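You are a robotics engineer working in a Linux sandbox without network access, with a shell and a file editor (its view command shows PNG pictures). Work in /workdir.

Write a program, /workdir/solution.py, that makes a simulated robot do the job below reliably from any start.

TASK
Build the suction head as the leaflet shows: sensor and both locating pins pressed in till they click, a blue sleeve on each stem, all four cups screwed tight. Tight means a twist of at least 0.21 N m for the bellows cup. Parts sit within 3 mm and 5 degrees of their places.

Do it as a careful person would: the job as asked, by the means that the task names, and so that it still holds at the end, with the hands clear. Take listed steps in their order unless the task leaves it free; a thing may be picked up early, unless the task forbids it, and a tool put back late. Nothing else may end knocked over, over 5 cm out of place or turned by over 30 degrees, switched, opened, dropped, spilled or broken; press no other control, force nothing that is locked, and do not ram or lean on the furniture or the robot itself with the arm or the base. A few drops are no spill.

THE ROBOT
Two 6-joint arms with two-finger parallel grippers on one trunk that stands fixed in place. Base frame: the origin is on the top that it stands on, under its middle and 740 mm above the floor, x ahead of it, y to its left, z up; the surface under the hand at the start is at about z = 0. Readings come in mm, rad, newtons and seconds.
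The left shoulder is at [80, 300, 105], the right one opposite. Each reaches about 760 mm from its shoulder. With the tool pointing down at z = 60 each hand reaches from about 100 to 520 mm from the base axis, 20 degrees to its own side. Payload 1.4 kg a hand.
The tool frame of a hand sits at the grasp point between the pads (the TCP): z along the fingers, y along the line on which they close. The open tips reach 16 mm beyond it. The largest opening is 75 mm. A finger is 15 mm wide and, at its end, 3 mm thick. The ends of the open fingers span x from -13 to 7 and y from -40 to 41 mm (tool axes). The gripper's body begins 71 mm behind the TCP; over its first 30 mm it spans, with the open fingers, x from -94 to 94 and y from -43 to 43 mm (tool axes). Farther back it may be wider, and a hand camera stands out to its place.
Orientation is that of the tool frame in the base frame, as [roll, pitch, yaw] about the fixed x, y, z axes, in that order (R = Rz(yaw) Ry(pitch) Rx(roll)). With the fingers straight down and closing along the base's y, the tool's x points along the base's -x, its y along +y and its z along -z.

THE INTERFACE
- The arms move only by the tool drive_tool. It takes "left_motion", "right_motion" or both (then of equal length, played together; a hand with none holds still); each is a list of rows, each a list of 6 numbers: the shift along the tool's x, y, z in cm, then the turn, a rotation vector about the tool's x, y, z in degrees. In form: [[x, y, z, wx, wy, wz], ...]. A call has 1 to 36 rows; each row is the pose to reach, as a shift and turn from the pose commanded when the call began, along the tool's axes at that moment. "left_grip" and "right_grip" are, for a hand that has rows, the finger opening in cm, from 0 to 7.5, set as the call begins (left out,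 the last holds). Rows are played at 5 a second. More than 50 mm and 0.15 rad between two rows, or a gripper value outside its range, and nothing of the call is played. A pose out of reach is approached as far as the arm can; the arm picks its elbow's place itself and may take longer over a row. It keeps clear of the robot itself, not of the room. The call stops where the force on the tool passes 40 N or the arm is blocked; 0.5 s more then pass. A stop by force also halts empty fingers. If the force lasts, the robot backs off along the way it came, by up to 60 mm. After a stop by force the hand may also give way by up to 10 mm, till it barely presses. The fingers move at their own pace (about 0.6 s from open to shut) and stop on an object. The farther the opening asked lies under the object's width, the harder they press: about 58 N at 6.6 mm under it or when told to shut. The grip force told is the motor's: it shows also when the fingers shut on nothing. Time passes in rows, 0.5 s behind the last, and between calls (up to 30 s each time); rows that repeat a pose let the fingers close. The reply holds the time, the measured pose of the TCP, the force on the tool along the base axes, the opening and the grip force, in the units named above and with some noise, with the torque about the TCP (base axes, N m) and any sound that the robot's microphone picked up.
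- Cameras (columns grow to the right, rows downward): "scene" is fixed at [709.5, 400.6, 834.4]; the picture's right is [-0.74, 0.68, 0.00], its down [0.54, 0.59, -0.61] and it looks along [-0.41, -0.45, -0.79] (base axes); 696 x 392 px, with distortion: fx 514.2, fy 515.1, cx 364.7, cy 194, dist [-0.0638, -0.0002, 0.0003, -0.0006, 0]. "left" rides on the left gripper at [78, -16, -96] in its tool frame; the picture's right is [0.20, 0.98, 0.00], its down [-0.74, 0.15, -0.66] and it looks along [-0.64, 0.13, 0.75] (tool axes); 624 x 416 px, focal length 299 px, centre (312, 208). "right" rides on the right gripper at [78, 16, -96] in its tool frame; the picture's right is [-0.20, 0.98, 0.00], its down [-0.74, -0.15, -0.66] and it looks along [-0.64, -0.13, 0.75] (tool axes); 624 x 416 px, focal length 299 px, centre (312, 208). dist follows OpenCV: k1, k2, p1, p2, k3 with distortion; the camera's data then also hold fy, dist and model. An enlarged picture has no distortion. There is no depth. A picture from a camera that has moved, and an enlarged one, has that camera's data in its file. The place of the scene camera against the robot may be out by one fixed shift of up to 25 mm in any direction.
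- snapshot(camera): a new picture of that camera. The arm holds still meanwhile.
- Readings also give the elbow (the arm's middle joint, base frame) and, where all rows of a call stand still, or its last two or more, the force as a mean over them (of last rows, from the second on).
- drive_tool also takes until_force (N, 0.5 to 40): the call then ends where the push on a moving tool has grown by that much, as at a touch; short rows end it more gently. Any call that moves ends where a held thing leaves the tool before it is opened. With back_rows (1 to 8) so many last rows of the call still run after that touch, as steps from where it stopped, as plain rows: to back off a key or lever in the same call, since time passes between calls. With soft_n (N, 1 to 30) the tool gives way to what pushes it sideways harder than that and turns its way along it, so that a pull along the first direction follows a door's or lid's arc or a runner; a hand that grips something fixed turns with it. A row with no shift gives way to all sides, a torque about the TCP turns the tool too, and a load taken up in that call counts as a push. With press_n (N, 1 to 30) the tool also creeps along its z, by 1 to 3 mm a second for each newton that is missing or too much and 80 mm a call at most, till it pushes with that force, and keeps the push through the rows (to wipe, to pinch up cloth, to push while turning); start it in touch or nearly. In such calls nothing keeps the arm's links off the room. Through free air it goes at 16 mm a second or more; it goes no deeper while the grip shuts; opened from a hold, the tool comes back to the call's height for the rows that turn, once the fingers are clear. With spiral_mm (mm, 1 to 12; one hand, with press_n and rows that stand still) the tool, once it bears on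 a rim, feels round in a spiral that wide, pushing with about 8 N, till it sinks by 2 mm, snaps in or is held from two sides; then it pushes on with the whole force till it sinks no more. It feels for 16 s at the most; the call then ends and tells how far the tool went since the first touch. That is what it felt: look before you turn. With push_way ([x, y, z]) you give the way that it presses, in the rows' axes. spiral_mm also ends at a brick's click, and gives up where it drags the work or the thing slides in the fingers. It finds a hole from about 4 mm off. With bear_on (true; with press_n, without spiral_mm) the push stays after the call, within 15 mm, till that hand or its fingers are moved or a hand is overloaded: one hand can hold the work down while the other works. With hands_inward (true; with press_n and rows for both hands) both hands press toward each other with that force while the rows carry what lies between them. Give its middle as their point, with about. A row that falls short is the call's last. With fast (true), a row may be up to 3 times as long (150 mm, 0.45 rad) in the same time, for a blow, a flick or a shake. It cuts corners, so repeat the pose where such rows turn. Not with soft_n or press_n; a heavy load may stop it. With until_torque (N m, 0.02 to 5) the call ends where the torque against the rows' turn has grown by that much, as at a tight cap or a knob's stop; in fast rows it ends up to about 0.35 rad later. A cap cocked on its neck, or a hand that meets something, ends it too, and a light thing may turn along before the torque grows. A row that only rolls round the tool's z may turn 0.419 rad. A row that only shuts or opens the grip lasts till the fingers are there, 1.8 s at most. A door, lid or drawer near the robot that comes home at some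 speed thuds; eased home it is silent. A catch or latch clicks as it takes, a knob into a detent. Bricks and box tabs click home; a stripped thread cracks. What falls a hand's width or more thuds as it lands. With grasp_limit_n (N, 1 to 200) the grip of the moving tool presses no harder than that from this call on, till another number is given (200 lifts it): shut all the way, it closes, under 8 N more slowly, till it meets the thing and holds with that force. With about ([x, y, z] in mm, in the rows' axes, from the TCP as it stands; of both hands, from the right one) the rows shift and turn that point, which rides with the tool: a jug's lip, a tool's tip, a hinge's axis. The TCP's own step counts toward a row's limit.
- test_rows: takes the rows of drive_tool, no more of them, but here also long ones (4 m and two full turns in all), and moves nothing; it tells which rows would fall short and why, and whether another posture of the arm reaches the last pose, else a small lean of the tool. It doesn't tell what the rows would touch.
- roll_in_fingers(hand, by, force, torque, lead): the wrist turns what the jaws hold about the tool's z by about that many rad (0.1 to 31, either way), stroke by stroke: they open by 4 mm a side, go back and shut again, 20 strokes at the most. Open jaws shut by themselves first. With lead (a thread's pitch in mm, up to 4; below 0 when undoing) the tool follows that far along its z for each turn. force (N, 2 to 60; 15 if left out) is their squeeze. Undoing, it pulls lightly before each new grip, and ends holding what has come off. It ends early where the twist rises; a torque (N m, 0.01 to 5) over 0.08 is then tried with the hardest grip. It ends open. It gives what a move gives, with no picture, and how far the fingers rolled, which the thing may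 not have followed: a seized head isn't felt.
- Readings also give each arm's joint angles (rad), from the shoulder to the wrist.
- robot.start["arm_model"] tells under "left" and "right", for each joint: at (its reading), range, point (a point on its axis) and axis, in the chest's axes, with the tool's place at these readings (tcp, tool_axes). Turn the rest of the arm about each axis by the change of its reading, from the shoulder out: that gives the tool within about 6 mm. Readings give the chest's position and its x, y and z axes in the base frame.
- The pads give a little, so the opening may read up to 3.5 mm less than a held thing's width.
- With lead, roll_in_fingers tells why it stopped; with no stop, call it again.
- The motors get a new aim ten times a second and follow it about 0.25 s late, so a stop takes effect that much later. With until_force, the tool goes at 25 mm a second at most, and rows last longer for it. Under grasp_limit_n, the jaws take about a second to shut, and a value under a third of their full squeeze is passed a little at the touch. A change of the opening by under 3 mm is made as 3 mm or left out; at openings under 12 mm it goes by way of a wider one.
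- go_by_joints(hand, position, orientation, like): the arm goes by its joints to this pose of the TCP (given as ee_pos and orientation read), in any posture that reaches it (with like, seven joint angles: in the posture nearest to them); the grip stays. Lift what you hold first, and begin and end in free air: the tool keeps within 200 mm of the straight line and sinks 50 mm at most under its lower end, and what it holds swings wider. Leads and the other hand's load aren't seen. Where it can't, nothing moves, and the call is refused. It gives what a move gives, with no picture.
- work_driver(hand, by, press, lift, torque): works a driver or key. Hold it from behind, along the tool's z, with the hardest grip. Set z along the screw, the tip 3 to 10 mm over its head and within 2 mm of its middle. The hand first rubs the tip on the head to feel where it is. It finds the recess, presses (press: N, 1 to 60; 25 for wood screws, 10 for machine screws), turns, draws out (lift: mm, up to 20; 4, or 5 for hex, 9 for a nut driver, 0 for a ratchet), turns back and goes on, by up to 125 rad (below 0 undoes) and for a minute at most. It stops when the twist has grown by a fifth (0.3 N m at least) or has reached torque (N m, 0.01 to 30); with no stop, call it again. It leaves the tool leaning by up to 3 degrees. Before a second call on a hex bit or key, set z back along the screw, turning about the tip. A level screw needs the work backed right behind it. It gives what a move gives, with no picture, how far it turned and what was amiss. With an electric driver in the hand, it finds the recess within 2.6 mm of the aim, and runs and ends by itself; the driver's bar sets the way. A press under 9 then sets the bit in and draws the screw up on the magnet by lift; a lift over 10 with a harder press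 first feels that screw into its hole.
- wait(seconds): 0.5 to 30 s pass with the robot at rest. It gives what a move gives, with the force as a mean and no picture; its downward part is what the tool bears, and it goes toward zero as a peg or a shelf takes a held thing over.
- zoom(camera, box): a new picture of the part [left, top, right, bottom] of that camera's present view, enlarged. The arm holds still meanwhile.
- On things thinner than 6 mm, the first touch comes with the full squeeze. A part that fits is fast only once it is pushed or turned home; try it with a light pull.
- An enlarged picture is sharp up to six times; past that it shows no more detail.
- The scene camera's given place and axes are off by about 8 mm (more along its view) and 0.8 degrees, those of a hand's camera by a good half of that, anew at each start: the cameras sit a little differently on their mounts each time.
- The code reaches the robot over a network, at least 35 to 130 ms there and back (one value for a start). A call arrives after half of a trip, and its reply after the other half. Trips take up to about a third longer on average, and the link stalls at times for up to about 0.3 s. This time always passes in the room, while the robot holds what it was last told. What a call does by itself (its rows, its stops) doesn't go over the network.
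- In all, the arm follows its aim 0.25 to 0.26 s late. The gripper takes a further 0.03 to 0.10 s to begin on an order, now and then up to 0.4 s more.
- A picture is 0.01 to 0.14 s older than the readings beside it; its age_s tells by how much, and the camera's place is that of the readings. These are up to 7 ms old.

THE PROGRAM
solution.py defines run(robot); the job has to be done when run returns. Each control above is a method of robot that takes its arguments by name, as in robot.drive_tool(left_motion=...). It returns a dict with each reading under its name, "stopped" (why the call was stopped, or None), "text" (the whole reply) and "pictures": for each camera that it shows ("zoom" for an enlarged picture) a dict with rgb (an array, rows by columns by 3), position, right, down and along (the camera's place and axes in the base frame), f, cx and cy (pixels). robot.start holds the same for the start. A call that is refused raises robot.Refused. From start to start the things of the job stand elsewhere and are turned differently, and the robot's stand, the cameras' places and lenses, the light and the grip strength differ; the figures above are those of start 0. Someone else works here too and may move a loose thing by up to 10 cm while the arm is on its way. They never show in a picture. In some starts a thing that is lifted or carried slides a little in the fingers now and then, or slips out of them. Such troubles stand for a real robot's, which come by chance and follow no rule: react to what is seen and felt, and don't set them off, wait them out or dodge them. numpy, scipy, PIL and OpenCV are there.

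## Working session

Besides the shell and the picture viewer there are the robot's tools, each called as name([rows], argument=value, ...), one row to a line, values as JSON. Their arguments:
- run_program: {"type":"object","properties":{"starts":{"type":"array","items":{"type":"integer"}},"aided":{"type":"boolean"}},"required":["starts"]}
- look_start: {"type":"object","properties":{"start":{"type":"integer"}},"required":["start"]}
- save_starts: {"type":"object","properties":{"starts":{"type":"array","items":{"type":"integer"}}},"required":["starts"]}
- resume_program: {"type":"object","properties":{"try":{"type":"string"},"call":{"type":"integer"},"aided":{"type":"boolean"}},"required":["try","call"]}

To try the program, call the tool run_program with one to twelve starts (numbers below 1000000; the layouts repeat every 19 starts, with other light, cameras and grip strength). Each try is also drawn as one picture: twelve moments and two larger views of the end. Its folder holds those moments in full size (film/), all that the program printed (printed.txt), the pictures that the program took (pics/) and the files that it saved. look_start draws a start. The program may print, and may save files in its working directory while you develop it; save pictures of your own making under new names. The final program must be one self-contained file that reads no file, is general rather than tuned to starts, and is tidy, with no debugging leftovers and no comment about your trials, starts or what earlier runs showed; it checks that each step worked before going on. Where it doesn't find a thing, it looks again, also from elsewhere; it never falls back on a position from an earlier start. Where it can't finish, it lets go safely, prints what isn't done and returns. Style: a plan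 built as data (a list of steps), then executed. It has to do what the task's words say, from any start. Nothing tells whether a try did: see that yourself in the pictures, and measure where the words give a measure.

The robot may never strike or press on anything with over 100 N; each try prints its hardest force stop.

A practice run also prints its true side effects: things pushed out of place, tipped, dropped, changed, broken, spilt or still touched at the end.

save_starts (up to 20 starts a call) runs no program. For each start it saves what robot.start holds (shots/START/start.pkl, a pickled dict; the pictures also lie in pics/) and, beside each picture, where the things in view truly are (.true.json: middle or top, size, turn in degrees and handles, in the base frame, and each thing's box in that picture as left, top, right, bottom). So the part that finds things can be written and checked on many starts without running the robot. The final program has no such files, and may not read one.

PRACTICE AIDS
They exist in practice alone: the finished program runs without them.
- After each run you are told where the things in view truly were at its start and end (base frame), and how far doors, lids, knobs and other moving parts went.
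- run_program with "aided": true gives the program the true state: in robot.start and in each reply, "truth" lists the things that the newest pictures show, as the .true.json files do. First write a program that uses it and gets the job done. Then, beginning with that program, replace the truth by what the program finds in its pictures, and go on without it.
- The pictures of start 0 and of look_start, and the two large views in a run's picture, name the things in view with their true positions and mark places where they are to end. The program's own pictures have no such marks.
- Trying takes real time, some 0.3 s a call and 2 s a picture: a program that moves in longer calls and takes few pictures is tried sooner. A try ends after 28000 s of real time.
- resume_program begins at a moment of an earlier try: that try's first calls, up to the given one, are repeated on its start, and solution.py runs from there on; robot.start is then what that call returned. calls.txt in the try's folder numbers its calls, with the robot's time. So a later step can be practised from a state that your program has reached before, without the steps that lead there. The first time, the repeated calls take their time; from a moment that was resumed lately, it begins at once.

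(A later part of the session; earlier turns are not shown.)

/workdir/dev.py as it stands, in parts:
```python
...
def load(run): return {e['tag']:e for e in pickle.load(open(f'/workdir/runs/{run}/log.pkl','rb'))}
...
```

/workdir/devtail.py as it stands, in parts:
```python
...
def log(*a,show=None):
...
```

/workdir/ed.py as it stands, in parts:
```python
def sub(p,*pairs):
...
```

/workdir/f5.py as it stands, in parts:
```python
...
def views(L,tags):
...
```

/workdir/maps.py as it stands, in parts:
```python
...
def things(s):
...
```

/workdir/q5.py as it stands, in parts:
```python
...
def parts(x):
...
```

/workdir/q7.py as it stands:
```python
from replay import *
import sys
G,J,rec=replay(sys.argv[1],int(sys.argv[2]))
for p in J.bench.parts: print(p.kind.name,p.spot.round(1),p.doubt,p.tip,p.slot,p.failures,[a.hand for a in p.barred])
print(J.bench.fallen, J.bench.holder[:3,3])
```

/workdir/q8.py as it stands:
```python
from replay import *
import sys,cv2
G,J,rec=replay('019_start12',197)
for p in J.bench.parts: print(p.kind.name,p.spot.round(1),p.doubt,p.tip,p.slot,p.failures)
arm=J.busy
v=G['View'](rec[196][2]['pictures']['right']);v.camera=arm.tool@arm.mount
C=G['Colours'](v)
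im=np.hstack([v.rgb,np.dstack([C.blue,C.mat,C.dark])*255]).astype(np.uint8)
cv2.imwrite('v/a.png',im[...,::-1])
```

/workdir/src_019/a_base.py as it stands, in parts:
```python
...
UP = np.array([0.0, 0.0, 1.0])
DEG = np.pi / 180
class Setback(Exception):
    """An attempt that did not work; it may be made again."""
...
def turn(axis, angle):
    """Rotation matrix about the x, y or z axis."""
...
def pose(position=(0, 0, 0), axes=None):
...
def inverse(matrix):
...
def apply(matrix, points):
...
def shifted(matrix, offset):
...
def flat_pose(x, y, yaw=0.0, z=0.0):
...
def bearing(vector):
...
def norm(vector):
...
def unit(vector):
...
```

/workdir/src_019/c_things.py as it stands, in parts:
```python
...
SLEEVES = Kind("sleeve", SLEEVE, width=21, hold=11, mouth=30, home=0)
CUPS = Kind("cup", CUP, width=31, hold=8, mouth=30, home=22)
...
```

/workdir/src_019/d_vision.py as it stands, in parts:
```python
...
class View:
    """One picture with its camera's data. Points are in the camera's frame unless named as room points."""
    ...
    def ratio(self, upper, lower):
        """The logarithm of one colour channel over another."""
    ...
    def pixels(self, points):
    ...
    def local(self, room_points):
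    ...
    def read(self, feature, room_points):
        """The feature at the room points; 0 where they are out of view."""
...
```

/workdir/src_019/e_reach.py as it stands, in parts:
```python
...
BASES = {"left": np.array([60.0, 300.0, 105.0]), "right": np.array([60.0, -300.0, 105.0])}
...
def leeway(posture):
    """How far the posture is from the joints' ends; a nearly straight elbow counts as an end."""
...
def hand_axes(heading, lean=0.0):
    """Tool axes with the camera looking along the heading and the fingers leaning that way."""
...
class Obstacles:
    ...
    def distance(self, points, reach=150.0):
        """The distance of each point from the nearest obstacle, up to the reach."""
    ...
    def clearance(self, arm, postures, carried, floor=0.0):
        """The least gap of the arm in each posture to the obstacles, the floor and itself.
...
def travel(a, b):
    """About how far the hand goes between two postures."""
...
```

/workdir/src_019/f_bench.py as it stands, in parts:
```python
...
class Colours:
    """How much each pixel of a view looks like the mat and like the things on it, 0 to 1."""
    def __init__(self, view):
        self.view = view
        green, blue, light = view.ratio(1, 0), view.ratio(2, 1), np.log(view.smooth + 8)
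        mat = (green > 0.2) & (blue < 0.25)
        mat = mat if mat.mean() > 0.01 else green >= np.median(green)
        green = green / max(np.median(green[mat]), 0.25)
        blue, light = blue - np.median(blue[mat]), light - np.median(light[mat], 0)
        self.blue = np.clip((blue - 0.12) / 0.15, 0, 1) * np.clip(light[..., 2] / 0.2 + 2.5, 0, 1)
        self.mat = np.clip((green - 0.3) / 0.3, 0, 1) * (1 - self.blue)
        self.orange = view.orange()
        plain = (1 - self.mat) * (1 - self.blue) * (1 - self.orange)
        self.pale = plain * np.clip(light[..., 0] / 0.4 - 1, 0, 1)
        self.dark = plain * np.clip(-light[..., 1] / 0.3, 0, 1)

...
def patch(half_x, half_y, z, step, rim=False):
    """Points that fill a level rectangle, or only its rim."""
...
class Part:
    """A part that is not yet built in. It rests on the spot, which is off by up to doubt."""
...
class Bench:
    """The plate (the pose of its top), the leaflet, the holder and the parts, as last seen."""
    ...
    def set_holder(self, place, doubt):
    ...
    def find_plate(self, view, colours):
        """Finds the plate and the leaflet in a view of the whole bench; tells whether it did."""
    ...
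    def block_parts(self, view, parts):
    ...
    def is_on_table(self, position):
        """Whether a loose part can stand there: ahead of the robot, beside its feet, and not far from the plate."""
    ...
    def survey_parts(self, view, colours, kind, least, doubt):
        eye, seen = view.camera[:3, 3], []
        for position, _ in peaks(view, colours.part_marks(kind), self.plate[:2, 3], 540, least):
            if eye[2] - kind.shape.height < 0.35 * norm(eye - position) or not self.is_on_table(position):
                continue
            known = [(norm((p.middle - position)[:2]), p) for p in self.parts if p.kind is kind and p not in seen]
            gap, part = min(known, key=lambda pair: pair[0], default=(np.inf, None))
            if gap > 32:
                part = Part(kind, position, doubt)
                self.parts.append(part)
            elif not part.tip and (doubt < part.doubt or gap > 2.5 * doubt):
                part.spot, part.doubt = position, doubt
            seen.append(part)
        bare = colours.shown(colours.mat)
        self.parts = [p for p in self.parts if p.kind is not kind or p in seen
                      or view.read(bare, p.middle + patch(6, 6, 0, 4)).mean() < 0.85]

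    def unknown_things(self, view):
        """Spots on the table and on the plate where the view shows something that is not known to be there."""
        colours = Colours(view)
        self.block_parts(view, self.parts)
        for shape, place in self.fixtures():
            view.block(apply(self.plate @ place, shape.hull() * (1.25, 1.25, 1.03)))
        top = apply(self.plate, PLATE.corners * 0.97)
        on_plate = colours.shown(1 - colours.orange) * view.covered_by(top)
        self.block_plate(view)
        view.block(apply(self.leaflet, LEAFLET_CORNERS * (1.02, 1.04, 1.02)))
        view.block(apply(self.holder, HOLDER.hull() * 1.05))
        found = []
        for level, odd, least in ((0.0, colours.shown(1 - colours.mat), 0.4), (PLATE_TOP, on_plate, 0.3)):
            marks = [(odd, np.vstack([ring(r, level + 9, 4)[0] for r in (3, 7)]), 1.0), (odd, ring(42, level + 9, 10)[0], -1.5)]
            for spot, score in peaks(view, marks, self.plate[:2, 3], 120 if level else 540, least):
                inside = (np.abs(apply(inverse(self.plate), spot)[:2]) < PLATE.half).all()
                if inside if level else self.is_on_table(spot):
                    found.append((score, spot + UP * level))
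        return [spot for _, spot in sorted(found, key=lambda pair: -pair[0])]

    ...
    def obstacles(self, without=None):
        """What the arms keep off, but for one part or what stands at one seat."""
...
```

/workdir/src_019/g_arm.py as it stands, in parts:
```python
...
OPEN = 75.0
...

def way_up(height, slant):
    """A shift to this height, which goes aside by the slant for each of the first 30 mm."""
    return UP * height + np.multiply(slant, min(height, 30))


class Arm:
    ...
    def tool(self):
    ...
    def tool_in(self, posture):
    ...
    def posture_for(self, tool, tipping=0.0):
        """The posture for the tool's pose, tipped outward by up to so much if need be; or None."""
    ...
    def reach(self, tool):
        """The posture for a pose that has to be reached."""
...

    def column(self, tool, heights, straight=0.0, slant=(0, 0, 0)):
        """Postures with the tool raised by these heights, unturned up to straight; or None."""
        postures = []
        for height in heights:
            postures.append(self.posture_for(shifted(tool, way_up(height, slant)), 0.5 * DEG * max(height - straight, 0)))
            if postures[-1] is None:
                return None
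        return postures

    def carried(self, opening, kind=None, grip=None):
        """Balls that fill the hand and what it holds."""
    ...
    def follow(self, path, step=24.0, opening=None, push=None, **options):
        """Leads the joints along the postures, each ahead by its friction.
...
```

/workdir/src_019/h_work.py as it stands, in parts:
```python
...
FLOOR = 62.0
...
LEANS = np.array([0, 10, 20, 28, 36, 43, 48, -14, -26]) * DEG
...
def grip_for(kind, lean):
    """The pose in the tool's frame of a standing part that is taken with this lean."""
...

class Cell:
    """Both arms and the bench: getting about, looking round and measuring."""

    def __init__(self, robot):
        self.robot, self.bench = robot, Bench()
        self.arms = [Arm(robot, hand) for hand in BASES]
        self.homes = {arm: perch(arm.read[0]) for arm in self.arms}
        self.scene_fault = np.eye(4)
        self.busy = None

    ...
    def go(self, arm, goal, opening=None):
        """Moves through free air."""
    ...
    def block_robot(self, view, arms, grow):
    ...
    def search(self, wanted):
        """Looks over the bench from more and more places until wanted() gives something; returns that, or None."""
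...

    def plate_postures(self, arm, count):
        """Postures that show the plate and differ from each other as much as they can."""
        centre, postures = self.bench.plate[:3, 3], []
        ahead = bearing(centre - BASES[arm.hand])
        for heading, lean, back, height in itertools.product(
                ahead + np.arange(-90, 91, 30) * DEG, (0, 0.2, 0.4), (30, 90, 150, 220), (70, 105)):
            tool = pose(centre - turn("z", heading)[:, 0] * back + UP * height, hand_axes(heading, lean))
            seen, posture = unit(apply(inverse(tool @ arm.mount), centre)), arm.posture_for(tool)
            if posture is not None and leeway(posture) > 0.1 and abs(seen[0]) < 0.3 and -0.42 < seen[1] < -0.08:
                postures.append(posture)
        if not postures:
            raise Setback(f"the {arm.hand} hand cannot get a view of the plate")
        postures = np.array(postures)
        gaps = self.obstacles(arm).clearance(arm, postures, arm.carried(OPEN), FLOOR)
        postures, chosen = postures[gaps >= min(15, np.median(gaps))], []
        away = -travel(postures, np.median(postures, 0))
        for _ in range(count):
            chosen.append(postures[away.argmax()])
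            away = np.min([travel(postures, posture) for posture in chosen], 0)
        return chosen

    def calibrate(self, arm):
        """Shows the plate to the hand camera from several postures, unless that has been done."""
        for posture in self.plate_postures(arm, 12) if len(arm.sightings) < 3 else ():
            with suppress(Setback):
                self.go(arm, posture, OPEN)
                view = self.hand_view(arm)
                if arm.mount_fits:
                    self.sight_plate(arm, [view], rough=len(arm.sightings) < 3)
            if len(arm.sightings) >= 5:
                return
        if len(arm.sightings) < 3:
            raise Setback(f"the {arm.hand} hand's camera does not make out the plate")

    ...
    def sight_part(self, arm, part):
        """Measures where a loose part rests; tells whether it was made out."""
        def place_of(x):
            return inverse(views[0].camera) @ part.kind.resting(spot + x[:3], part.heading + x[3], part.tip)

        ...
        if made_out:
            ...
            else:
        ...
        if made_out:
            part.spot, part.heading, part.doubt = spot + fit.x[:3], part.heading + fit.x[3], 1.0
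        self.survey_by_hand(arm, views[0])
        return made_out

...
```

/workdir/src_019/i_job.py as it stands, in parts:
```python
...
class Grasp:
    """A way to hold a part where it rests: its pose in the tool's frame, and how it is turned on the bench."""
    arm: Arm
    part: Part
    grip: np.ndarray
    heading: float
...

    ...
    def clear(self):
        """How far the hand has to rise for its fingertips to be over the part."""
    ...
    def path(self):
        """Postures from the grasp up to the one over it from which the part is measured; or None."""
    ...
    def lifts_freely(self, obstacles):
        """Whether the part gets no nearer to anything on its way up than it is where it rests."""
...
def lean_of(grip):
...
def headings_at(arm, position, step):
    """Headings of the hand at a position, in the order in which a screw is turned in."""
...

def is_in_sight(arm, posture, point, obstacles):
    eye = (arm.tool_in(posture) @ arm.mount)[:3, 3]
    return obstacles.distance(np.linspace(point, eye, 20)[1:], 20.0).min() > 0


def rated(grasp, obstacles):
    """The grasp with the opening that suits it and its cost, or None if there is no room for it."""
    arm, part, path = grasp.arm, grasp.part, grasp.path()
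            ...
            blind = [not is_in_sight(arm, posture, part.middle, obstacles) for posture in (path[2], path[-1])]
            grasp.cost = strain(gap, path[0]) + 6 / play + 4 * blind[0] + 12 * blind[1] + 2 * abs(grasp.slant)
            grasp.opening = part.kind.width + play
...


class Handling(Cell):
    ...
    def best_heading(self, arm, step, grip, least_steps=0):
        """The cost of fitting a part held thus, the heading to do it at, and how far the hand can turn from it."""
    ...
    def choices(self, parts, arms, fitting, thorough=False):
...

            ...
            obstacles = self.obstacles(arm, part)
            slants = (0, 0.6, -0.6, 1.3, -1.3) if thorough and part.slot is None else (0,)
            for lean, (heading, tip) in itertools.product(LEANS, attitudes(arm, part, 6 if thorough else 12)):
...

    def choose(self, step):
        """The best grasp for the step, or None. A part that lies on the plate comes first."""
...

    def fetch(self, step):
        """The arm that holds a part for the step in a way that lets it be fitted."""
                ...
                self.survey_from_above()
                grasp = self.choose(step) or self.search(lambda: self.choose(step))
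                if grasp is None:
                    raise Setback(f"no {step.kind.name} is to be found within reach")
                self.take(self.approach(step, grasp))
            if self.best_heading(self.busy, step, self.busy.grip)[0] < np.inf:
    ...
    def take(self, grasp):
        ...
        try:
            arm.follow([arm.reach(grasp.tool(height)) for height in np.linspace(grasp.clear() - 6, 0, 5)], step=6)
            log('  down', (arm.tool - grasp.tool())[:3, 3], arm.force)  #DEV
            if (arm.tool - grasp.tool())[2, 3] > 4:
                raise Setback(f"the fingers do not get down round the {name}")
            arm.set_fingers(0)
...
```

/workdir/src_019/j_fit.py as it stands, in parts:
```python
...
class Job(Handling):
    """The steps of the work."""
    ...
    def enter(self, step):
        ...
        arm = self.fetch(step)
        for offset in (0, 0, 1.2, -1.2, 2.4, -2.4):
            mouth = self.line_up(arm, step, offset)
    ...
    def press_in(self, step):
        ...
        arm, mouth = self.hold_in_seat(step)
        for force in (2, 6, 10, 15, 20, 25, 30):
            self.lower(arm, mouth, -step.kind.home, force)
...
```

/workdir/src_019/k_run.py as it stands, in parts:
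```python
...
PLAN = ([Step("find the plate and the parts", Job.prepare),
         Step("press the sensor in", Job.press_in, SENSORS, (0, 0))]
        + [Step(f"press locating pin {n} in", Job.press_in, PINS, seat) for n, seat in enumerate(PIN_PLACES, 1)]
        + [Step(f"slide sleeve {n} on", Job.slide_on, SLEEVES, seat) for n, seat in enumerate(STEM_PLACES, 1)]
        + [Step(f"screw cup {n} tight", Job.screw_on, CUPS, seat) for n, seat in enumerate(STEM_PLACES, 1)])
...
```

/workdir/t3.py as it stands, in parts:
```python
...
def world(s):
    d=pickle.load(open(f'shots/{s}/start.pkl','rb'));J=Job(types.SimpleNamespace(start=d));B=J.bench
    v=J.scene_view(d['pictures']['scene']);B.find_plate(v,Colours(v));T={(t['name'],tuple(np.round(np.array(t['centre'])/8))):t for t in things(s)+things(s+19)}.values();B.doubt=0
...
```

View /workdir/v/a.png

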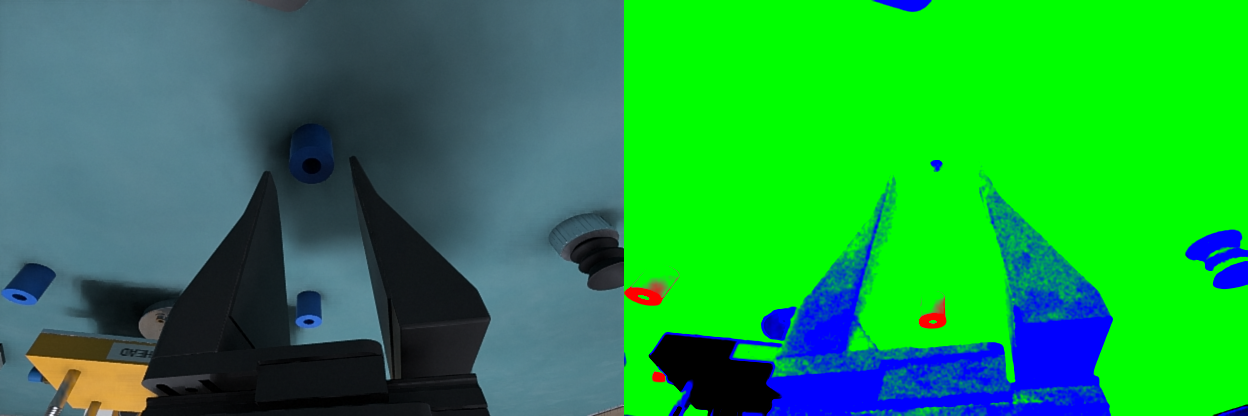

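```bash
cd /workdir && cat >> q8.py <<'EOF'
green, blue, light = v.ratio(1, 0), v.ratio(2, 1), np.log(v.smooth + 8)
mat = (green > 0.2) & (blue < 0.25)
b0,l0,g0=np.median(blue[mat]),np.median(light[mat],0),np.median(green[mat])
for n,(x,y) in dict(sleeve=(311,140),top=(300,170),shadow=(365,170),shadow2=(280,140),finger=(400,290),cup=(605,275),far=(30,275),lit=(100,100)).items(): print(n,v.smooth[y,x].round(),(green[y,x]/g0).round(2),(blue[y,x]-b0).round(2),(light[y,x]-l0).round(2))
EOF
python q8.py | tail -8; python q7.py 019_start5 389;  python q7.py 019_start5 480; grep -n "sleeve" runs/018_start5/log.txt | grep -v "part sleeve" | cut -c1-160 | head -20
```

```text
sleeve [ 3. 23. 52.] 2.78 0.58 [-2.08 -1.44 -0.86]
top [ 8. 24. 53.] 2.0 0.56 [-1.74 -1.39 -0.83]
shadow [35. 52. 57.] 0.93 -0.01 [-0.73 -0.77 -0.78]
shadow2 [21. 34. 39.] 1.06 0.01 [-1.12 -1.11 -1.11]
finger [18. 22. 24.] 0.45 -0.02 [-1.24 -1.45 -1.47]
cup [46. 47. 52.] 0.07 0.01 [-0.5  -0.85 -0.85]
far [11. 38. 76.] 2.38 0.52 [-1.53 -1.04 -0.52]
lit [ 87. 130. 143.] 1.03 0.0 [0.07 0.07 0.07]
cup [ 474.5 -451.1    0. ] 7.0 0.0 None 0 []
cup [ 381.8 -412.1    0. ] 5.0 0.0 None 0 []
cup [306.5  -4.1   0. ] 7.0 0.0 None 0 []
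cup [ 51.8 -91.1   0. ] 5.0 0.0 None 0 []
[] [ 582.73 -321.03   21.62]
cup [ 474.7 -448.3    0. ] 5.0 0.0 None 0 []
cup [ 381.8 -412.1    0. ] 5.0 0.0 None 0 []
cup [306.7   1.7   0. ] 5.0 0.0 None 0 []
cup [ 51.8 -91.1   0. ] 5.0 0.0 None 0 []
sleeve [ 441.7 -268.3    0. ] 7.0 0.0 None 0 []
[] [ 580.73 -321.03   20.  ]
126:[179] sleeve right [ 109. -121.    0.] lean 0 heading 75 cost 1.79
147:[212] sleeve right [ 322. -427.    0.] lean 0 heading -110 cost 1.96
167:[245] sleeve right [382. -43.   0.] lean 0 heading -45 cost 2.04
192:[285] sleeve right [ 442. -268.    0.] lean 0 heading -43 cost 19.93
198:[298] SETBACK sleeve (68, 36) the sleeve is not made out in the fingers
222:[325] SETBACK sleeve (68, 36) the sleeve does not go down its stem
244:[352] SETBACK sleeve (68, 36) the sleeve does not go down its stem
```

```bash
cd /workdir && cat > q9.py <<'EOF'
from dev import *
ims=[]
for s in range(19):
    d=pickle.load(open(f'shots/{s}/start.pkl','rb'));v=View(d['pictures']['scene']);B=Bench();B.find_plate(v,Colours(v))
    c=v.pixels(v.local(B.plate[:3,3]));im=v.rgb.copy()
    im=cv2.resize(cv2.getRectSubPix(im,(150,110),(float(c[0]),float(c[1]))),None,fx=2,fy=2,interpolation=cv2.INTER_CUBIC)
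    p=(v.pixels(v.local(apply(B.plate,(130,0,-8))))-c)*2+(150,110);cv2.circle(im,(int(p[0]),int(p[1])),3,(255,0,0),-1)
    cv2.putText(im,str(s),(5,20),0,.7,(255,255,255),2);ims.append(im)
ims.append(ims[0]*0)
cv2.imwrite('v/a.png',np.vstack([np.hstack(ims[k:k+5]) for k in range(0,20,5)])[...,::-1])
EOF
python q9.py
```

```text
(no output)
```

View /workdir/v/a.png

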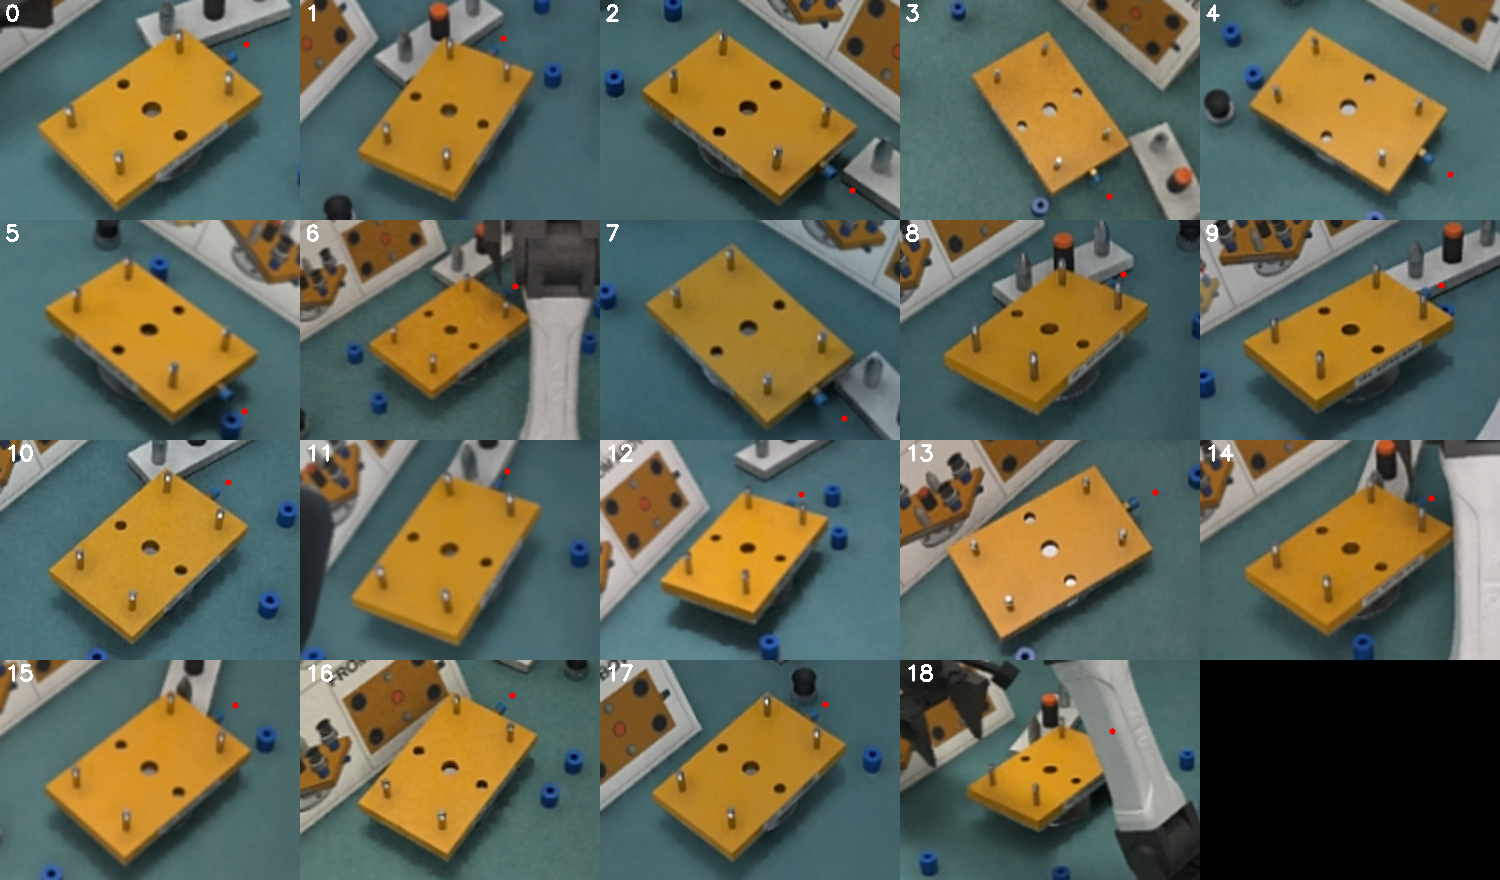

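```bash
cd /workdir && head -c 900 t4.py; echo; echo ----; head -c 1200 t5.py; echo; echo ----; head -c 700 t6.py; echo; echo ----; head -c 700 t7.py; echo; echo ---; head -c 1500 t2.py
```

```text
from dev import *
np.set_printoptions(precision=1)
run=sys.argv[1];a,b=int(sys.argv[2]),int(sys.argv[3]);h=sys.argv[4] if len(sys.argv)>4 else 'right'
st,rec=pickle.load(open(f'runs/{run}/rec.pkl','rb'))
C=tp(st,h);M0=inverse(C)@View(st['pictures'][h]).told;q=posture_of(h,C);c=q
for i,(n,k,o) in enumerate(rec,1):
    if n=='drive_tool' and h+'_motion' in k:
        r=np.array(k[h+'_motion']);cs=[posture_of(h,C@small_pose(x*np.repeat([10,DEG],3))) for x in r];C=C@small_pose(r[-1]*np.repeat([10,DEG],3));q1=posture_of(h,tp(o,h));c1=cs[-1]
        if a<=i<=b:print(i,f't{o["t"]} n{len(r):2} dc',(c1-c)*1e3,'dq',(q1-q)*1e3,'c-q',(c1-q1)*1e3)
        q,c=q1,c1
    elif n=='snapshot' and k['camera']==h:
        q1=posture_of(h,View(o['pictures'][h]).told@inverse(M0))
        if a<=i<=b:print(i,'   pic',(q1-q)*1e3)
        q=q1

----
from t3 import *
ims=[]
for s in [int(a) for a in sys.argv[1:]]:
    J,B,main=world(s);im=np.full((440,440,3),255,np.uint8);sc=.42
    P=lambda p:(int(220-p[1]*sc),int(370-p[0]*sc))
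    poly=lambda pts,c:cv2.polylines(im,[np.array([P(p) for p in pts])],True,c,1)
    poly(apply(B.plate,PLATE.corners),(255,140,0));poly(apply(B.holder,HOLDER.corners),(120,120,120));poly(apply(B.leaflet,LEAFLET_CORNERS[[0,2,5,3]]),(0,160,0));poly(apply(B.leaflet,LEAFLET_CORNERS[[1,4]]),(0,160,0))
    for b in BASES.values(): poly(b+Slab(38,102,1,[]).corners,(0,0,0))
    cv2.circle(im,P((0,0)),int(48*sc),(0,0,0))
    for p in B.parts:
        ok=[bool(J.grasps(a,p,grip_for(p.kind,l))) for a in J.arms for l in LEANS]
        cv2.circle(im,P(p.middle),int(p.kind.width/2*sc)+1,{SLEEVES:(0,0,255),CUPS:(0,0,0)}.get(p.kind,(120,120,120)),-1)
        if sum(ok)<3: cv2.circle(im,P(p.middle),14,(255,0,0));print(s,p.kind.name,p.middle.round(),np.array(ok,int),apply(inverse(B.leaflet),p.middle).round())
    print(s,[sum(p.kind is k for p in B.parts) for k in(SLEEVES,CUPS)]);ims.append(im)
mont(ims,'v/a.png',3,sys.argv[1:])

----
from t3 import *
J,B,main=world(0);arm=J.arms[0]
for low in (0.75,0.65,0.55):
  LOWEST[2]=low;o=[]
  for lean in (36,43,46,48,50,53):
    best=0
    for r in range(560,700,2):
        p=Part(CUPS,pose(BASES['left']*(1,1,0)+(r,0,0)),1);g=Grasp(0,arm,p,grip_for(CUPS,lean*DEG),0,45);path=g.path()
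        if path is None:break
        best=r;gap=Obstacles().clearance(arm,np.array(path),arm.carried(45)).min();q=path
    o.append(f'{lean}:{best}({gap:.0f})')
  print(low,o,np.array(q)[:,2],np.array(q)[:,3])

----
from t3 import *
J,B,main=world(14);B.plate=flat_pose(358.5,-191.8,-45*DEG,58);B.parts=[]
for k,s in [(SENSORS,(0,0)),(PINS,(0,42)),(PINS,(0,-42))]+[(SLEEVES,s) for s in STEM_PLACES[:3]]:B.built[k,s]=k.home
for rel in [(-62,-74),(-20,-72),(50,-73),(-106,-30),(106,30),(0,73)]:
  part=Part(SLEEVES,pose(apply(B.plate,(*rel,-58))),1);res=[]
  for arm in J.arms[1:]:
    ob=J.obstacles(arm,part);n,d=ob.blocks[0];ob.blocks[0]=(np.vstack([n,-UP]),np.r_[d,-38]);n,d=ob.blocks[1];ob.blocks[1]=(np.vstack([n,-UP]),np.r_[d,-38]);ob.add_post(B.plate[:3,3],52,40)
    balls=arm.carried(21+8)
    for lean in np.array([-36,-26,-14,0,20,36,48])*DEG:
      for h in headings_at(arm,part.place[:3,3],6):
        T=
---
from dev import *
from maps import things
import time
def paint_balls(view,balls,grow):
    for c,r in zip(view.local(balls[:,:3]),balls[:,3]):
        if c[2]>r: cv2.circle(view.blocked,tuple(np.clip(view.pixels(c),-9999,9999).astype(int).tolist()),int(view.f*(r+grow)/c[2]),1,-1)
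ims=[]
S=[int(a) for a in sys.argv[1:]] or range(38)
for s in S:
    d=pickle.load(open(f'shots/{s}/start.pkl','rb'));v=View(d['pictures']['scene']);t0=time.time();c=Colours(v)
    for h in BASES:
        C,R=arm_balls(h,posture_of(h,tp(d,h)),hand_balls(h,75));v.block_balls(np.c_[C[0],R],6)
        v.block(patch(38,102,0,70)+BASES[h]*[1,1,0],2)
    v.block_balls(MAST,4)
    P,ps=best_placing(v,c.plate_marks(),(300,0),450,9,np.arange(0,180,6)*DEG)
    v.block(apply(P@pose((0,0,58)),np.vstack([PLATE.hull(),PLATE.corners-UP*40])),3)
    Lf,ls=best_placing(v,c.leaflet_marks(),P[:2,3],450,12,[a for a in np.arange(0,360,6)*DEG if (P-v.camera)[:3,3]@turn('z',a)[:,1]>-100])
    v.block(apply(Lf,LEAFLET_CORNERS),2)
    H,hs=best_placing(v,c.holder_marks(),P[:2,3],420,6,np.arange(0,180,7.5)*DEG)
    v.block(apply(H@pose((0,0,20)),np.vstack([HOLDER.hull(),patch(66,10,46,20)])),2)
    if P[:3,1]@(Lf-P)[:3,3]<0:P=P@flat_pose(0,0,np.pi)
    v.block(apply(P,[(x,y,z) for x in(90,118) for y in(-8,8) for z in(42,58)]),2)
    T=things(s)+things((s+19)%38);out=[];found=[]
    for kind,nm in((SLEEVES,'spacer sleeve'),(CUPS,'bellows cup')):
        F=[(p[:2],w) for p,w in peaks(v,c.part_marks(kind),P[:2,3],520,.4)]
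     
```

```bash
cd /workdir && python - <<'EOF'
import ed
ed.sub('f_bench.py','''        self.blue = np.clip((blue - 0.12) / 0.15, 0, 1) * np.clip(light[..., 2] / 0.2 + 2.5, 0, 1)
''','''        dim = np.clip(-light[..., 2] / 0.2 - 1.5, 0, 1)
        self.blue = np.clip((blue - 0.12 - 0.2 * dim) / 0.15, 0, 1)
''','''        self.parts = [p for p in self.parts if p.kind is not kind or p in seen
                      or view.read(bare, p.middle + patch(6, 6, 0, 4)).mean() < 0.85]
''','''        for part in [p for p in self.parts if p.kind is kind and p not in seen]:
            misplaced = part.doubt >= 5 and not self.is_on_table(part.spot)
            if misplaced or view.read(bare, part.middle + patch(6, 6, 0, 4)).mean() > 0.85:
                self.parts.remove(part)
''')
ed.sub('g_arm.py','''def way_up(height, slant):
    """A shift to this height, which goes aside by the slant for each of the first 30 mm."""
    return UP * height + np.multiply(slant, min(height, 30))
''','''def way_up(height, aside):
    """A shift to this height, which goes all the way aside in its first 12 mm."""
    return UP * height + np.multiply(aside, min(height / 12, 1))
''','''straight=0.0, slant=(0, 0, 0)):''','''straight=0.0, aside=(0, 0, 0)):''',
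'''            postures.append(self.posture_for(shifted(tool, way_up(height, slant)), 0.5 * DEG * max(height - straight, 0)))
''','''            tipping = 0.5 * DEG * max(height - straight, 0)
            postures.append(self.posture_for(shifted(tool, way_up(height, aside)), tipping))
''')
ed.sub('h_work.py','''part.heading + fit.x[3], 1.0
''','''part.heading + fit.x[3], 1.0
            self.bench.block_parts(views[0], [part])
''')
ed.sub('i_job.py','''    """A way to hold a part where it rests: its pose in the tool's frame, and how it is turned on the bench."""''',
'''    """A way to hold a part where it rests: its pose in the tool's frame, and how it is turned on the bench.

    With a slant, the hand comes in from so far ahead and draws the part out that way.
    """''','''+ 2 * abs(grasp.slant)''','''+ 0.07 * abs(grasp.slant)''','''(0, 0.6, -0.6, 1.3, -1.3)''','''(0, 18, -18, 36, -36)''',
'''                if grasp is None:
                    raise Setback(f"no {step.kind.name} is to be found within reach")''','''                if grasp is None:
                    self.bench.forget_doubtful()
                    raise Setback(f"no {step.kind.name} is to be found within reach")''',
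'''            arm.follow([arm.reach(grasp.tool(height)) for height in np.linspace(grasp.clear() - 6, 0, 5)], step=6)
            log('  down', (arm.tool - grasp.tool())[:3, 3], arm.force)  #DEV
            if (arm.tool - grasp.tool())[2, 3] > 4:
''','''            arm.follow([arm.reach(grasp.tool(height)) for height in np.linspace(grasp.clear() - 6, 0, 7)], step=6)
            log('  down', (arm.tool - grasp.tool())[:3, 3], arm.force)  #DEV
            if 3.5 < norm((arm.tool - grasp.tool())[:3, 3]) < 9:
                arm.follow(path[:1], step=3, push=0.6 * (path[0] - arm.posture))
                log('  down', (arm.tool - grasp.tool())[:3, 3], arm.force)  #DEV
            if (arm.tool - grasp.tool())[2, 3] > 6:
''')
ed.sub('f_bench.py','''    def unknown_things(self, view):''','''    def forget_doubtful(self):
        """Drops the standing sleeves and cups that were never measured closely, so that they are looked for anew."""
        self.parts = [part for part in self.parts if part.doubt < 5 or part.slot is not None or part.tip]

    def unknown_things(self, view):''')
ed.sub('j_fit.py','(2, 6, 10, 15, 20, 25, 30)','(2, 6, 10, 15, 20, 25, 30, 35)','(0, 0, 1.2, -1.2, 2.4, -2.4)','(0, 0, 1.2, -1.2, 0, 2.4, -2.4)')
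EOF
cat > t3.py <<'EOF'
from dev import *
from maps import things
import time,types
def world(s):
    d=pickle.load(open(f'shots/{s}/start.pkl','rb'));J=Job(types.SimpleNamespace(start=d));B=J.bench
    v=View(d['pictures']['scene']);J.block_robot(v,J.arms,5);B.find_plate(v,Colours(v));T={(t['name'],tuple(np.round(np.array(t['centre'])/8))):t for t in things(s)+things(s+19)}.values();B.doubt=0
    for t in T:
        k={'spacer sleeve':SLEEVES,'bellows cup':CUPS}.get(t['name'])
        if k and all(norm(p.spot[:2]-t['centre'][:2])>15 for p in B.parts):B.parts.append(Part(k,np.r_[t['centre'][:2],0.],5))
    pins=[np.array(t['centre']) for t in T if t['name']=='locating pin'];sen=[np.array(t['centre']) for t in T if t['name']=='part sensor'][0]
    B.set_holder(flat_pose(*sen[:2],bearing(pins[0]-sen),20),1)
    e=[t for t in T if t['name']=='leaflet']
    if e: sh=np.r_[np.array(e[0]['centre'][:2])-B.leaflet[:2,3],0];B.leaflet=shifted(B.leaflet,sh);B.plate=shifted(B.plate,sh*.8)
    for a in J.arms:a.read=J.homes[a]
    main=min(J.arms,key=lambda a:norm(B.plate[:3,3]-BASES[a.hand]));main.sightings=[1]
    return J,B,main
if __name__=='__main__':
  for s in [int(a) for a in sys.argv[1:]] or range(19):
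    J,B,main=world(s);o=[];t0=time.time()
    for st in PLAN[1:]:
        g=J.choose(st)
        if not g:o.append('NONE' if any(p.kind is st.kind for p in B.parts) else '-')
        else:
            c,h,sp=J.best_heading(g.arm,st,g.grip);g.arm.sightings=[1]
            o.append(f"{g.arm.hand[0]}{lean_of(g.grip)/DEG:.0f}"+(f's{g.slant}' if g.slant else '')+f":{g.cost:.0f}/{c:.0f}"+(f'({sp/DEG:.0f})' if sp else ''));B.parts.remove(g.part)
        B.built[st.key]=st.kind.home
    print(s,' '.join(o),f'{time.time()-t0:.0f}s',flush=True)
EOF
python lint.py; (python t3.py 0 1 2 3 4 5 6 7 8 > o1.txt &  python t3.py 9 10 11 12 13 14 15 16 17 18 > o2.txt; wait); cat o1.txt o2.txt
```

```text
undefined []
unused ['run']
unknown attrs []
lines 2206 long 9
0 r0:2/1 r0:3/1 r0:3/1 r20:5/1 r0:2/1 l0:6/1 r28:7/1 r20:7/3(120) r10:6/3(144) r43:11/2(144) l43s-18:15/4(88) 11s
1 r0:2/1 r0:3/2 r0:2/1 r0:2/1 r0:2/1 r0:2/1 r0:2/1 r0:3/2(144) r0:4/3(136) r0:3/2(144) r0:4/3(136) 8s
2 r0:2/1 r0:3/1 r-14:6/1 r0:2/1 r0:2/1 r0:2/1 r0:2/1 r0:4/2(144) r0:4/3(144) r0:5/2(144) r28:9/3(144) 8s
3 l0:3/1 l0:3/2 l0:5/1 l0:2/1 l0:2/1 l0:3/1 l0s18:5/1 l0:4/2(144) l0:4/3(144) l0:4/2(144) l0:7/3(144) 18s
4 l36:9/1 r0:7/2 r28:8/2 l0:2/1 l0:2/1 l0:3/1 l0s36:6/1 l0:4/3(136) l0:4/3(128) l0:4/2(144) r20:7/3(128) 17s
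5 r28:7/1 r-14:5/1 r36:9/1 r0:2/1 r0:2/1 r0:2/1 NONE r0:4/2(144) r0:4/3(136) r0:4/2(144) r0:5/3(144) 15s
6 r20:6/1 r0:3/1 r28:8/1 r0:2/1 r0:2/1 r0:3/1 r0s18:4/1 r0:4/2(144) r0:4/3(144) r0:4/2(144) r0:5/3(144) 23s
7 r0:3/1 r0:3/1 r-14:6/1 r0:2/1 r0:2/1 r0:2/1 r0:2/1 r0:4/2(144) r0:4/3(136) r0:4/2(144) r0:5/3(144) 7s
8 r0:3/1 r0:3/1 r0:3/1 r0:2/1 r0:2/1 r0:2/1 r0:2/1 r0:4/2(144) r0:4/3(136) r0:4/2(144) r20:7/2(144) 7s
9 r0:3/1 r0:3/1 r28:8/1 r0:2/1 r0:2/1 r0:2/1 r0:3/1 r0:4/2(144) r0:4/3(144) r0:3/2(144) r20:7/2(144) 8s
10 r0:3/1 r0:3/1 r-14:6/1 r0:2/1 r0:2/1 r0:3/1 r-14:8/1 r0:4/2(144) r0:4/3(144) r0:4/2(144) r28:9/3(144) 8s
11 r0:2/1 r0:3/1 r-14:6/1 r0:2/1 r0:2/1 r0:2/1 r0:2/1 r0:4/2(144) r0:4/3(144) r0:4/2(144) r0:4/3(144) 7s
12 r0:3/1 r0:3/1 r0:2/1 r0:2/1 r0:2/1 r0:2/1 r-14s18:8/1 r0:3/2(144) r0:4/3(144) r0:4/2(128) r0:4/3(144) 14s
13 r36:8/1 r28:7/1 r43:10/1 r0:2/1 r0:2/1 r0:3/1 r-26s18:11/1 r0:4/2(144) r0:5/3(144) r0:4/2(144) r20:7/2(144) 14s
14 r0:2/1 r0:3/1 r28:8/1 r0:2/1 r0:2/1 r0:2/1 r-26s18:13/1 r0:4/2(144) r0:4/3(144) r0:3/2(144) r0:4/3(144) 18s
15 r0:2/1 r0:3/1 r28:8/1 r0:2/1 r0:2/1 r0:2/1 r0:3/1 r0:4/2(144) r0:4/3(144) r0:4/2(144) r28:9/3(144) 9s
16 r28:7/1 r-14:5/1 r36:9/1 r0:2/1 r0:2/1 r0:2/1 r0:3/1 r0:4/2(144) r0:4/3(144) r0:4/2(144) r10:6/3(144) 9s
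17 r0:2/1 r0:3/1 r20:6/1 r0:2/1 r0:2/1 r0:2/1 r0:2/1 r0:4/2(144) r0:4/2(144) r0:4/2(136) r0:4/3(144) 8s
18 l0:2/1 l0:3/1 l0:2/1 l0:2/1 l0:2/1 l0:2/1 l0:2/1 l0:4/2(144) l0:4/3(136) l0:3/2(144) - 6s
```

```bash
cd /workdir && cat > q10.py <<'EOF'
from t3 import *
J,B,main=world(5)
B.plate=flat_pose(359,-192.3,-45*DEG,58)
for st in PLAN[1:7]:B.built[st.key]=st.kind.home
part=min(B.parts,key=lambda p:norm(p.spot[:2]-(441,-274)));part.doubt=1;print(apply(inverse(B.plate),part.spot))
B.parts=[p for p in B.parts if p is part or p.kind is CUPS]
res=[]
for arm in J.arms:
  ob=J.obstacles(arm,part)
  for lean in LEANS:
    for h in headings_at(arm,part.spot,6):
      for s in (0,18,-18,36,-36):
        g=Grasp(arm,part,grip_for(SLEEVES,lean),h,0,s);p=g.path()
        if p is None: continue
        gaps=ob.clearance(arm,np.array(p),arm.carried(29))
        res.append((gaps.min(),arm.hand,round(lean/DEG),round(h/DEG),s,gaps.round(1),g.lifts_freely(ob)))
res.sort(key=lambda r:-r[0])
for r in res[:12]:print(r)
print()
for r in [r for r in res if r[-1]][:12]:print(r)
EOF
python q10.py
```

```text
[115.75   0.21 -58.  ]
(np.float64(6.990907754125814), 'right', -26, -68, 18, array([ 7. , 10. ,  9.9,  9.6, 16.1]), np.True_)
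(np.float64(6.990907754125814), 'right', -26, -68, 36, array([ 7. ,  9.4, 10.1, 20.5, 21.2]), np.True_)
(np.float64(6.683039858177494), 'right', -26, -74, 18, array([ 6.7, 10.5, 10.3, 10.3, 17.2]), np.True_)
(np.float64(6.683039858177494), 'right', -26, -74, 36, array([ 6.7, 12.7, 12.6, 19.1, 20.6]), np.True_)
(np.float64(6.176369661853329), 'right', -26, -80, 18, array([ 6.2, 10.7, 10.5, 10.5, 17.7]), np.True_)
(np.float64(6.176369661853329), 'right', -26, -80, 36, array([ 6.2, 15.3, 17.8, 20.9, 21.9]), np.True_)
(np.float64(6.133666368423803), 'right', 0, -44, 0, array([ 6.1,  6.1,  6.1,  6.2, 18. ]), np.False_)
(np.float64(6.133666368423803), 'right', 0, -44, 18, array([ 6.1,  9.9, 11.4, 11.5, 18. ]), np.True_)
(np.float64(6.133666368423803), 'right', 0, -44, 36, array([ 6.1, 24.5, 29.3, 29.4, 29.5]), np.True_)
(np.float64(6.13257856389383), 'right', -14, -44, 18, array([ 6.1, 10.2, 10.8, 11.4, 17.4]), np.True_)
(np.float64(5.946160033116996), 'right', 0, -50, 18, array([ 5.9,  8. ,  9.8, 10.2, 18. ]), np.True_)
(np.float64(5.946160033116996), 'right', 0, -50, 36, array([ 5.9, 24.2, 27.5, 27.9, 28.2]), np.True_)

(np.float64(6.990907754125814), 'right', -26, -68, 18, array([ 7. , 10. ,  9.9,  9.6, 16.1]), np.True_)
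(np.float64(6.990907754125814), 'right', -26, -68, 36, array([ 7. ,  9.4, 10.1, 20.5, 21.2]), np.True_)
(np.float64(6.683039858177494), 'right', -26, -74, 18, array([ 6.7, 10.5, 10.3, 10.3, 17.2]), np.True_)
(np.float64(6.683039858177494), 'right', -26, -74, 36, array([ 6.7, 12.7, 12.6, 19.1, 20.6]), np.True_)
(np.float64(6.176369661853329), 'right', -26, -80, 18, array([ 6.2, 10.7, 10.5, 10.5, 17.7]), np.True_)
(np.float64(6.176369661853329), 'right', -26, -80, 36, array([ 6.2, 15.3, 17.8, 20.9, 21.9]), np.True_)
(np.float64(6.133666368423803), 'right', 0, -44, 18, array([ 6.1,  9.9, 11.4, 11.5, 18. ]), np.True_)
(np.float64(6.133666368423803), 'right', 0, -44, 36, array([ 6.1, 24.5, 29.3, 29.4, 29.5]), np.True_)
(np.float64(6.13257856389383), 'right', -14, -44, 18, array([ 6.1, 10.2, 10.8, 11.4, 17.4]), np.True_)
(np.float64(5.946160033116996), 'right', 0, -50, 18, array([ 5.9,  8. ,  9.8, 10.2, 18. ]), np.True_)
(np.float64(5.946160033116996), 'right', 0, -50, 36, array([ 5.9, 24.2, 27.5, 27.9, 28.2]), np.True_)
(np.float64(5.769441733841575), 'right', -14, -50, 18, array([ 5.8,  9.6,  9.6,  9.9, 17.9]), np.True_)
```

```bash
cd /workdir && python - <<'EOF'
import ed
s=open('src/h_work.py').read()
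a=s.index('    def plate_postures(self, arm, count):');b=s.index('    def calibrate(self, arm):')
s=s[:a]+'''    def viewpoints(self, arm, point, count, part=None):
        """Postures that show the point, or the part there, and differ from each other as much as they can."""
        obstacles, postures, chosen = self.obstacles(arm, part), [], []
        ahead = bearing(point - BASES[arm.hand])
        for heading, lean, back, height in itertools.product(
                ahead + np.arange(-90, 91, 30) * DEG, (0, 0.2, 0.4), (30, 90, 150, 220), (128, 163)):
            position = point * (1, 1, 0) - turn("z", heading)[:, 0] * back + UP * height
            tool = pose(position, hand_axes(heading, lean))
            seen, posture = unit(apply(inverse(tool @ arm.mount), point)), arm.posture_for(tool)
            if posture is not None and leeway(posture) > 0.1 and abs(seen[0]) < 0.3 and -0.42 < seen[1] < -0.08:
                if part is None or is_in_sight(arm, posture, point, obstacles):
                    postures.append(posture)
        if postures:
            gaps = obstacles.clearance(arm, np.array(postures), arm.carried(OPEN), FLOOR)
            postures = np.array(postures)[gaps >= min(15, np.median(gaps))]
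            away = -travel(postures, np.median(postures, 0))
            for _ in range(count):
                chosen.append(postures[away.argmax()])
                away = np.min([travel(postures, posture) for posture in chosen], 0)
        return chosen

    def plate_postures(self, arm, count):
        return self.viewpoints(arm, self.bench.plate[:3, 3], count)

    def look_closer(self, part):
        """Measures a part from wherever a hand camera can see it."""
        for arm in sorted(self.arms, key=lambda a: not a.sightings):
            for posture in self.viewpoints(arm, part.middle, 2, part):
                with suppress(Setback):
                    self.calibrate(arm)
                    self.go(arm, posture, OPEN)
                    if part not in self.bench.parts or self.sight_part(arm, part):
                        return

'''+s[b:]
s=s.replace('''class Cell:
''','''def is_in_sight(arm, posture, point, obstacles):
    eye = (arm.tool_in(posture) @ arm.mount)[:3, 3]
    return obstacles.distance(np.linspace(point, eye, 20)[1:], 20.0).min() > 0


class Cell:
''')
open('src/h_work.py','w').write(s)
ed.sub('i_job.py','''def is_in_sight(arm, posture, point, obstacles):
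    eye = (arm.tool_in(posture) @ arm.mount)[:3, 3]
    return obstacles.distance(np.linspace(point, eye, 20)[1:], 20.0).min() > 0


''','','''                grasp = self.choose(step) or self.search(lambda: self.choose(step))
''','''                grasp = self.choose(step) or self.choose_measured(step) or self.search(lambda: self.choose(step))
''','''    def fetch(self, step):''','''    def choose_measured(self, step):
        """Like choose, after a closer look at the parts whose places are in doubt."""
        doubtful = [part for part in self.bench.parts if part.kind is step.kind and part.doubt > 2]
        for part in doubtful:
            self.look_closer(part)
        return self.choose(step) if doubtful else None

    def fetch(self, step):''')
ed.sub('h_work.py','''        for posture in self.plate_postures(arm, 12) if len(arm.sightings) < 3 else ():''','''        for posture in self.plate_postures(arm, 12) if len(arm.sightings) < 3 else ():''')
EOF
python lint.py; cat > q11.py <<'EOF'
from t3 import *
for s in (0,5,13,14):
    J,B,main=world(s)
    print(s,[[len({tuple(q) for q in J.viewpoints(a,p.middle,6,p)}) for a in J.arms] for p in B.parts],[len({tuple(q) for q in J.plate_postures(a,12)}) for a in J.arms])
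EOF
python q11.py; python build.py dv.py
```

```text
undefined []
unused ['run']
unknown attrs []
lines 2226 long 9
0 [[6, 6], [6, 6], [6, 6], [6, 6], [2, 1], [1, 4], [6, 6], [6, 6], [6, 6], [6, 6], [6, 6]] [12, 12]
5 [[6, 6], [6, 6], [0, 6], [0, 6], [6, 6], [6, 6], [0, 6], [0, 6], [0, 5], [0, 6], [0, 6]] [1, 12]
13 [[6, 6], [6, 6], [0, 6], [0, 6], [6, 0], [6, 6], [0, 6], [0, 6], [0, 1], [0, 4], [0, 6]] [2, 12]
14 [[6, 6], [6, 6], [0, 6], [0, 6], [6, 6], [6, 6], [0, 6], [0, 6], [0, 6], [0, 6], [0, 6]] [4, 12]
```

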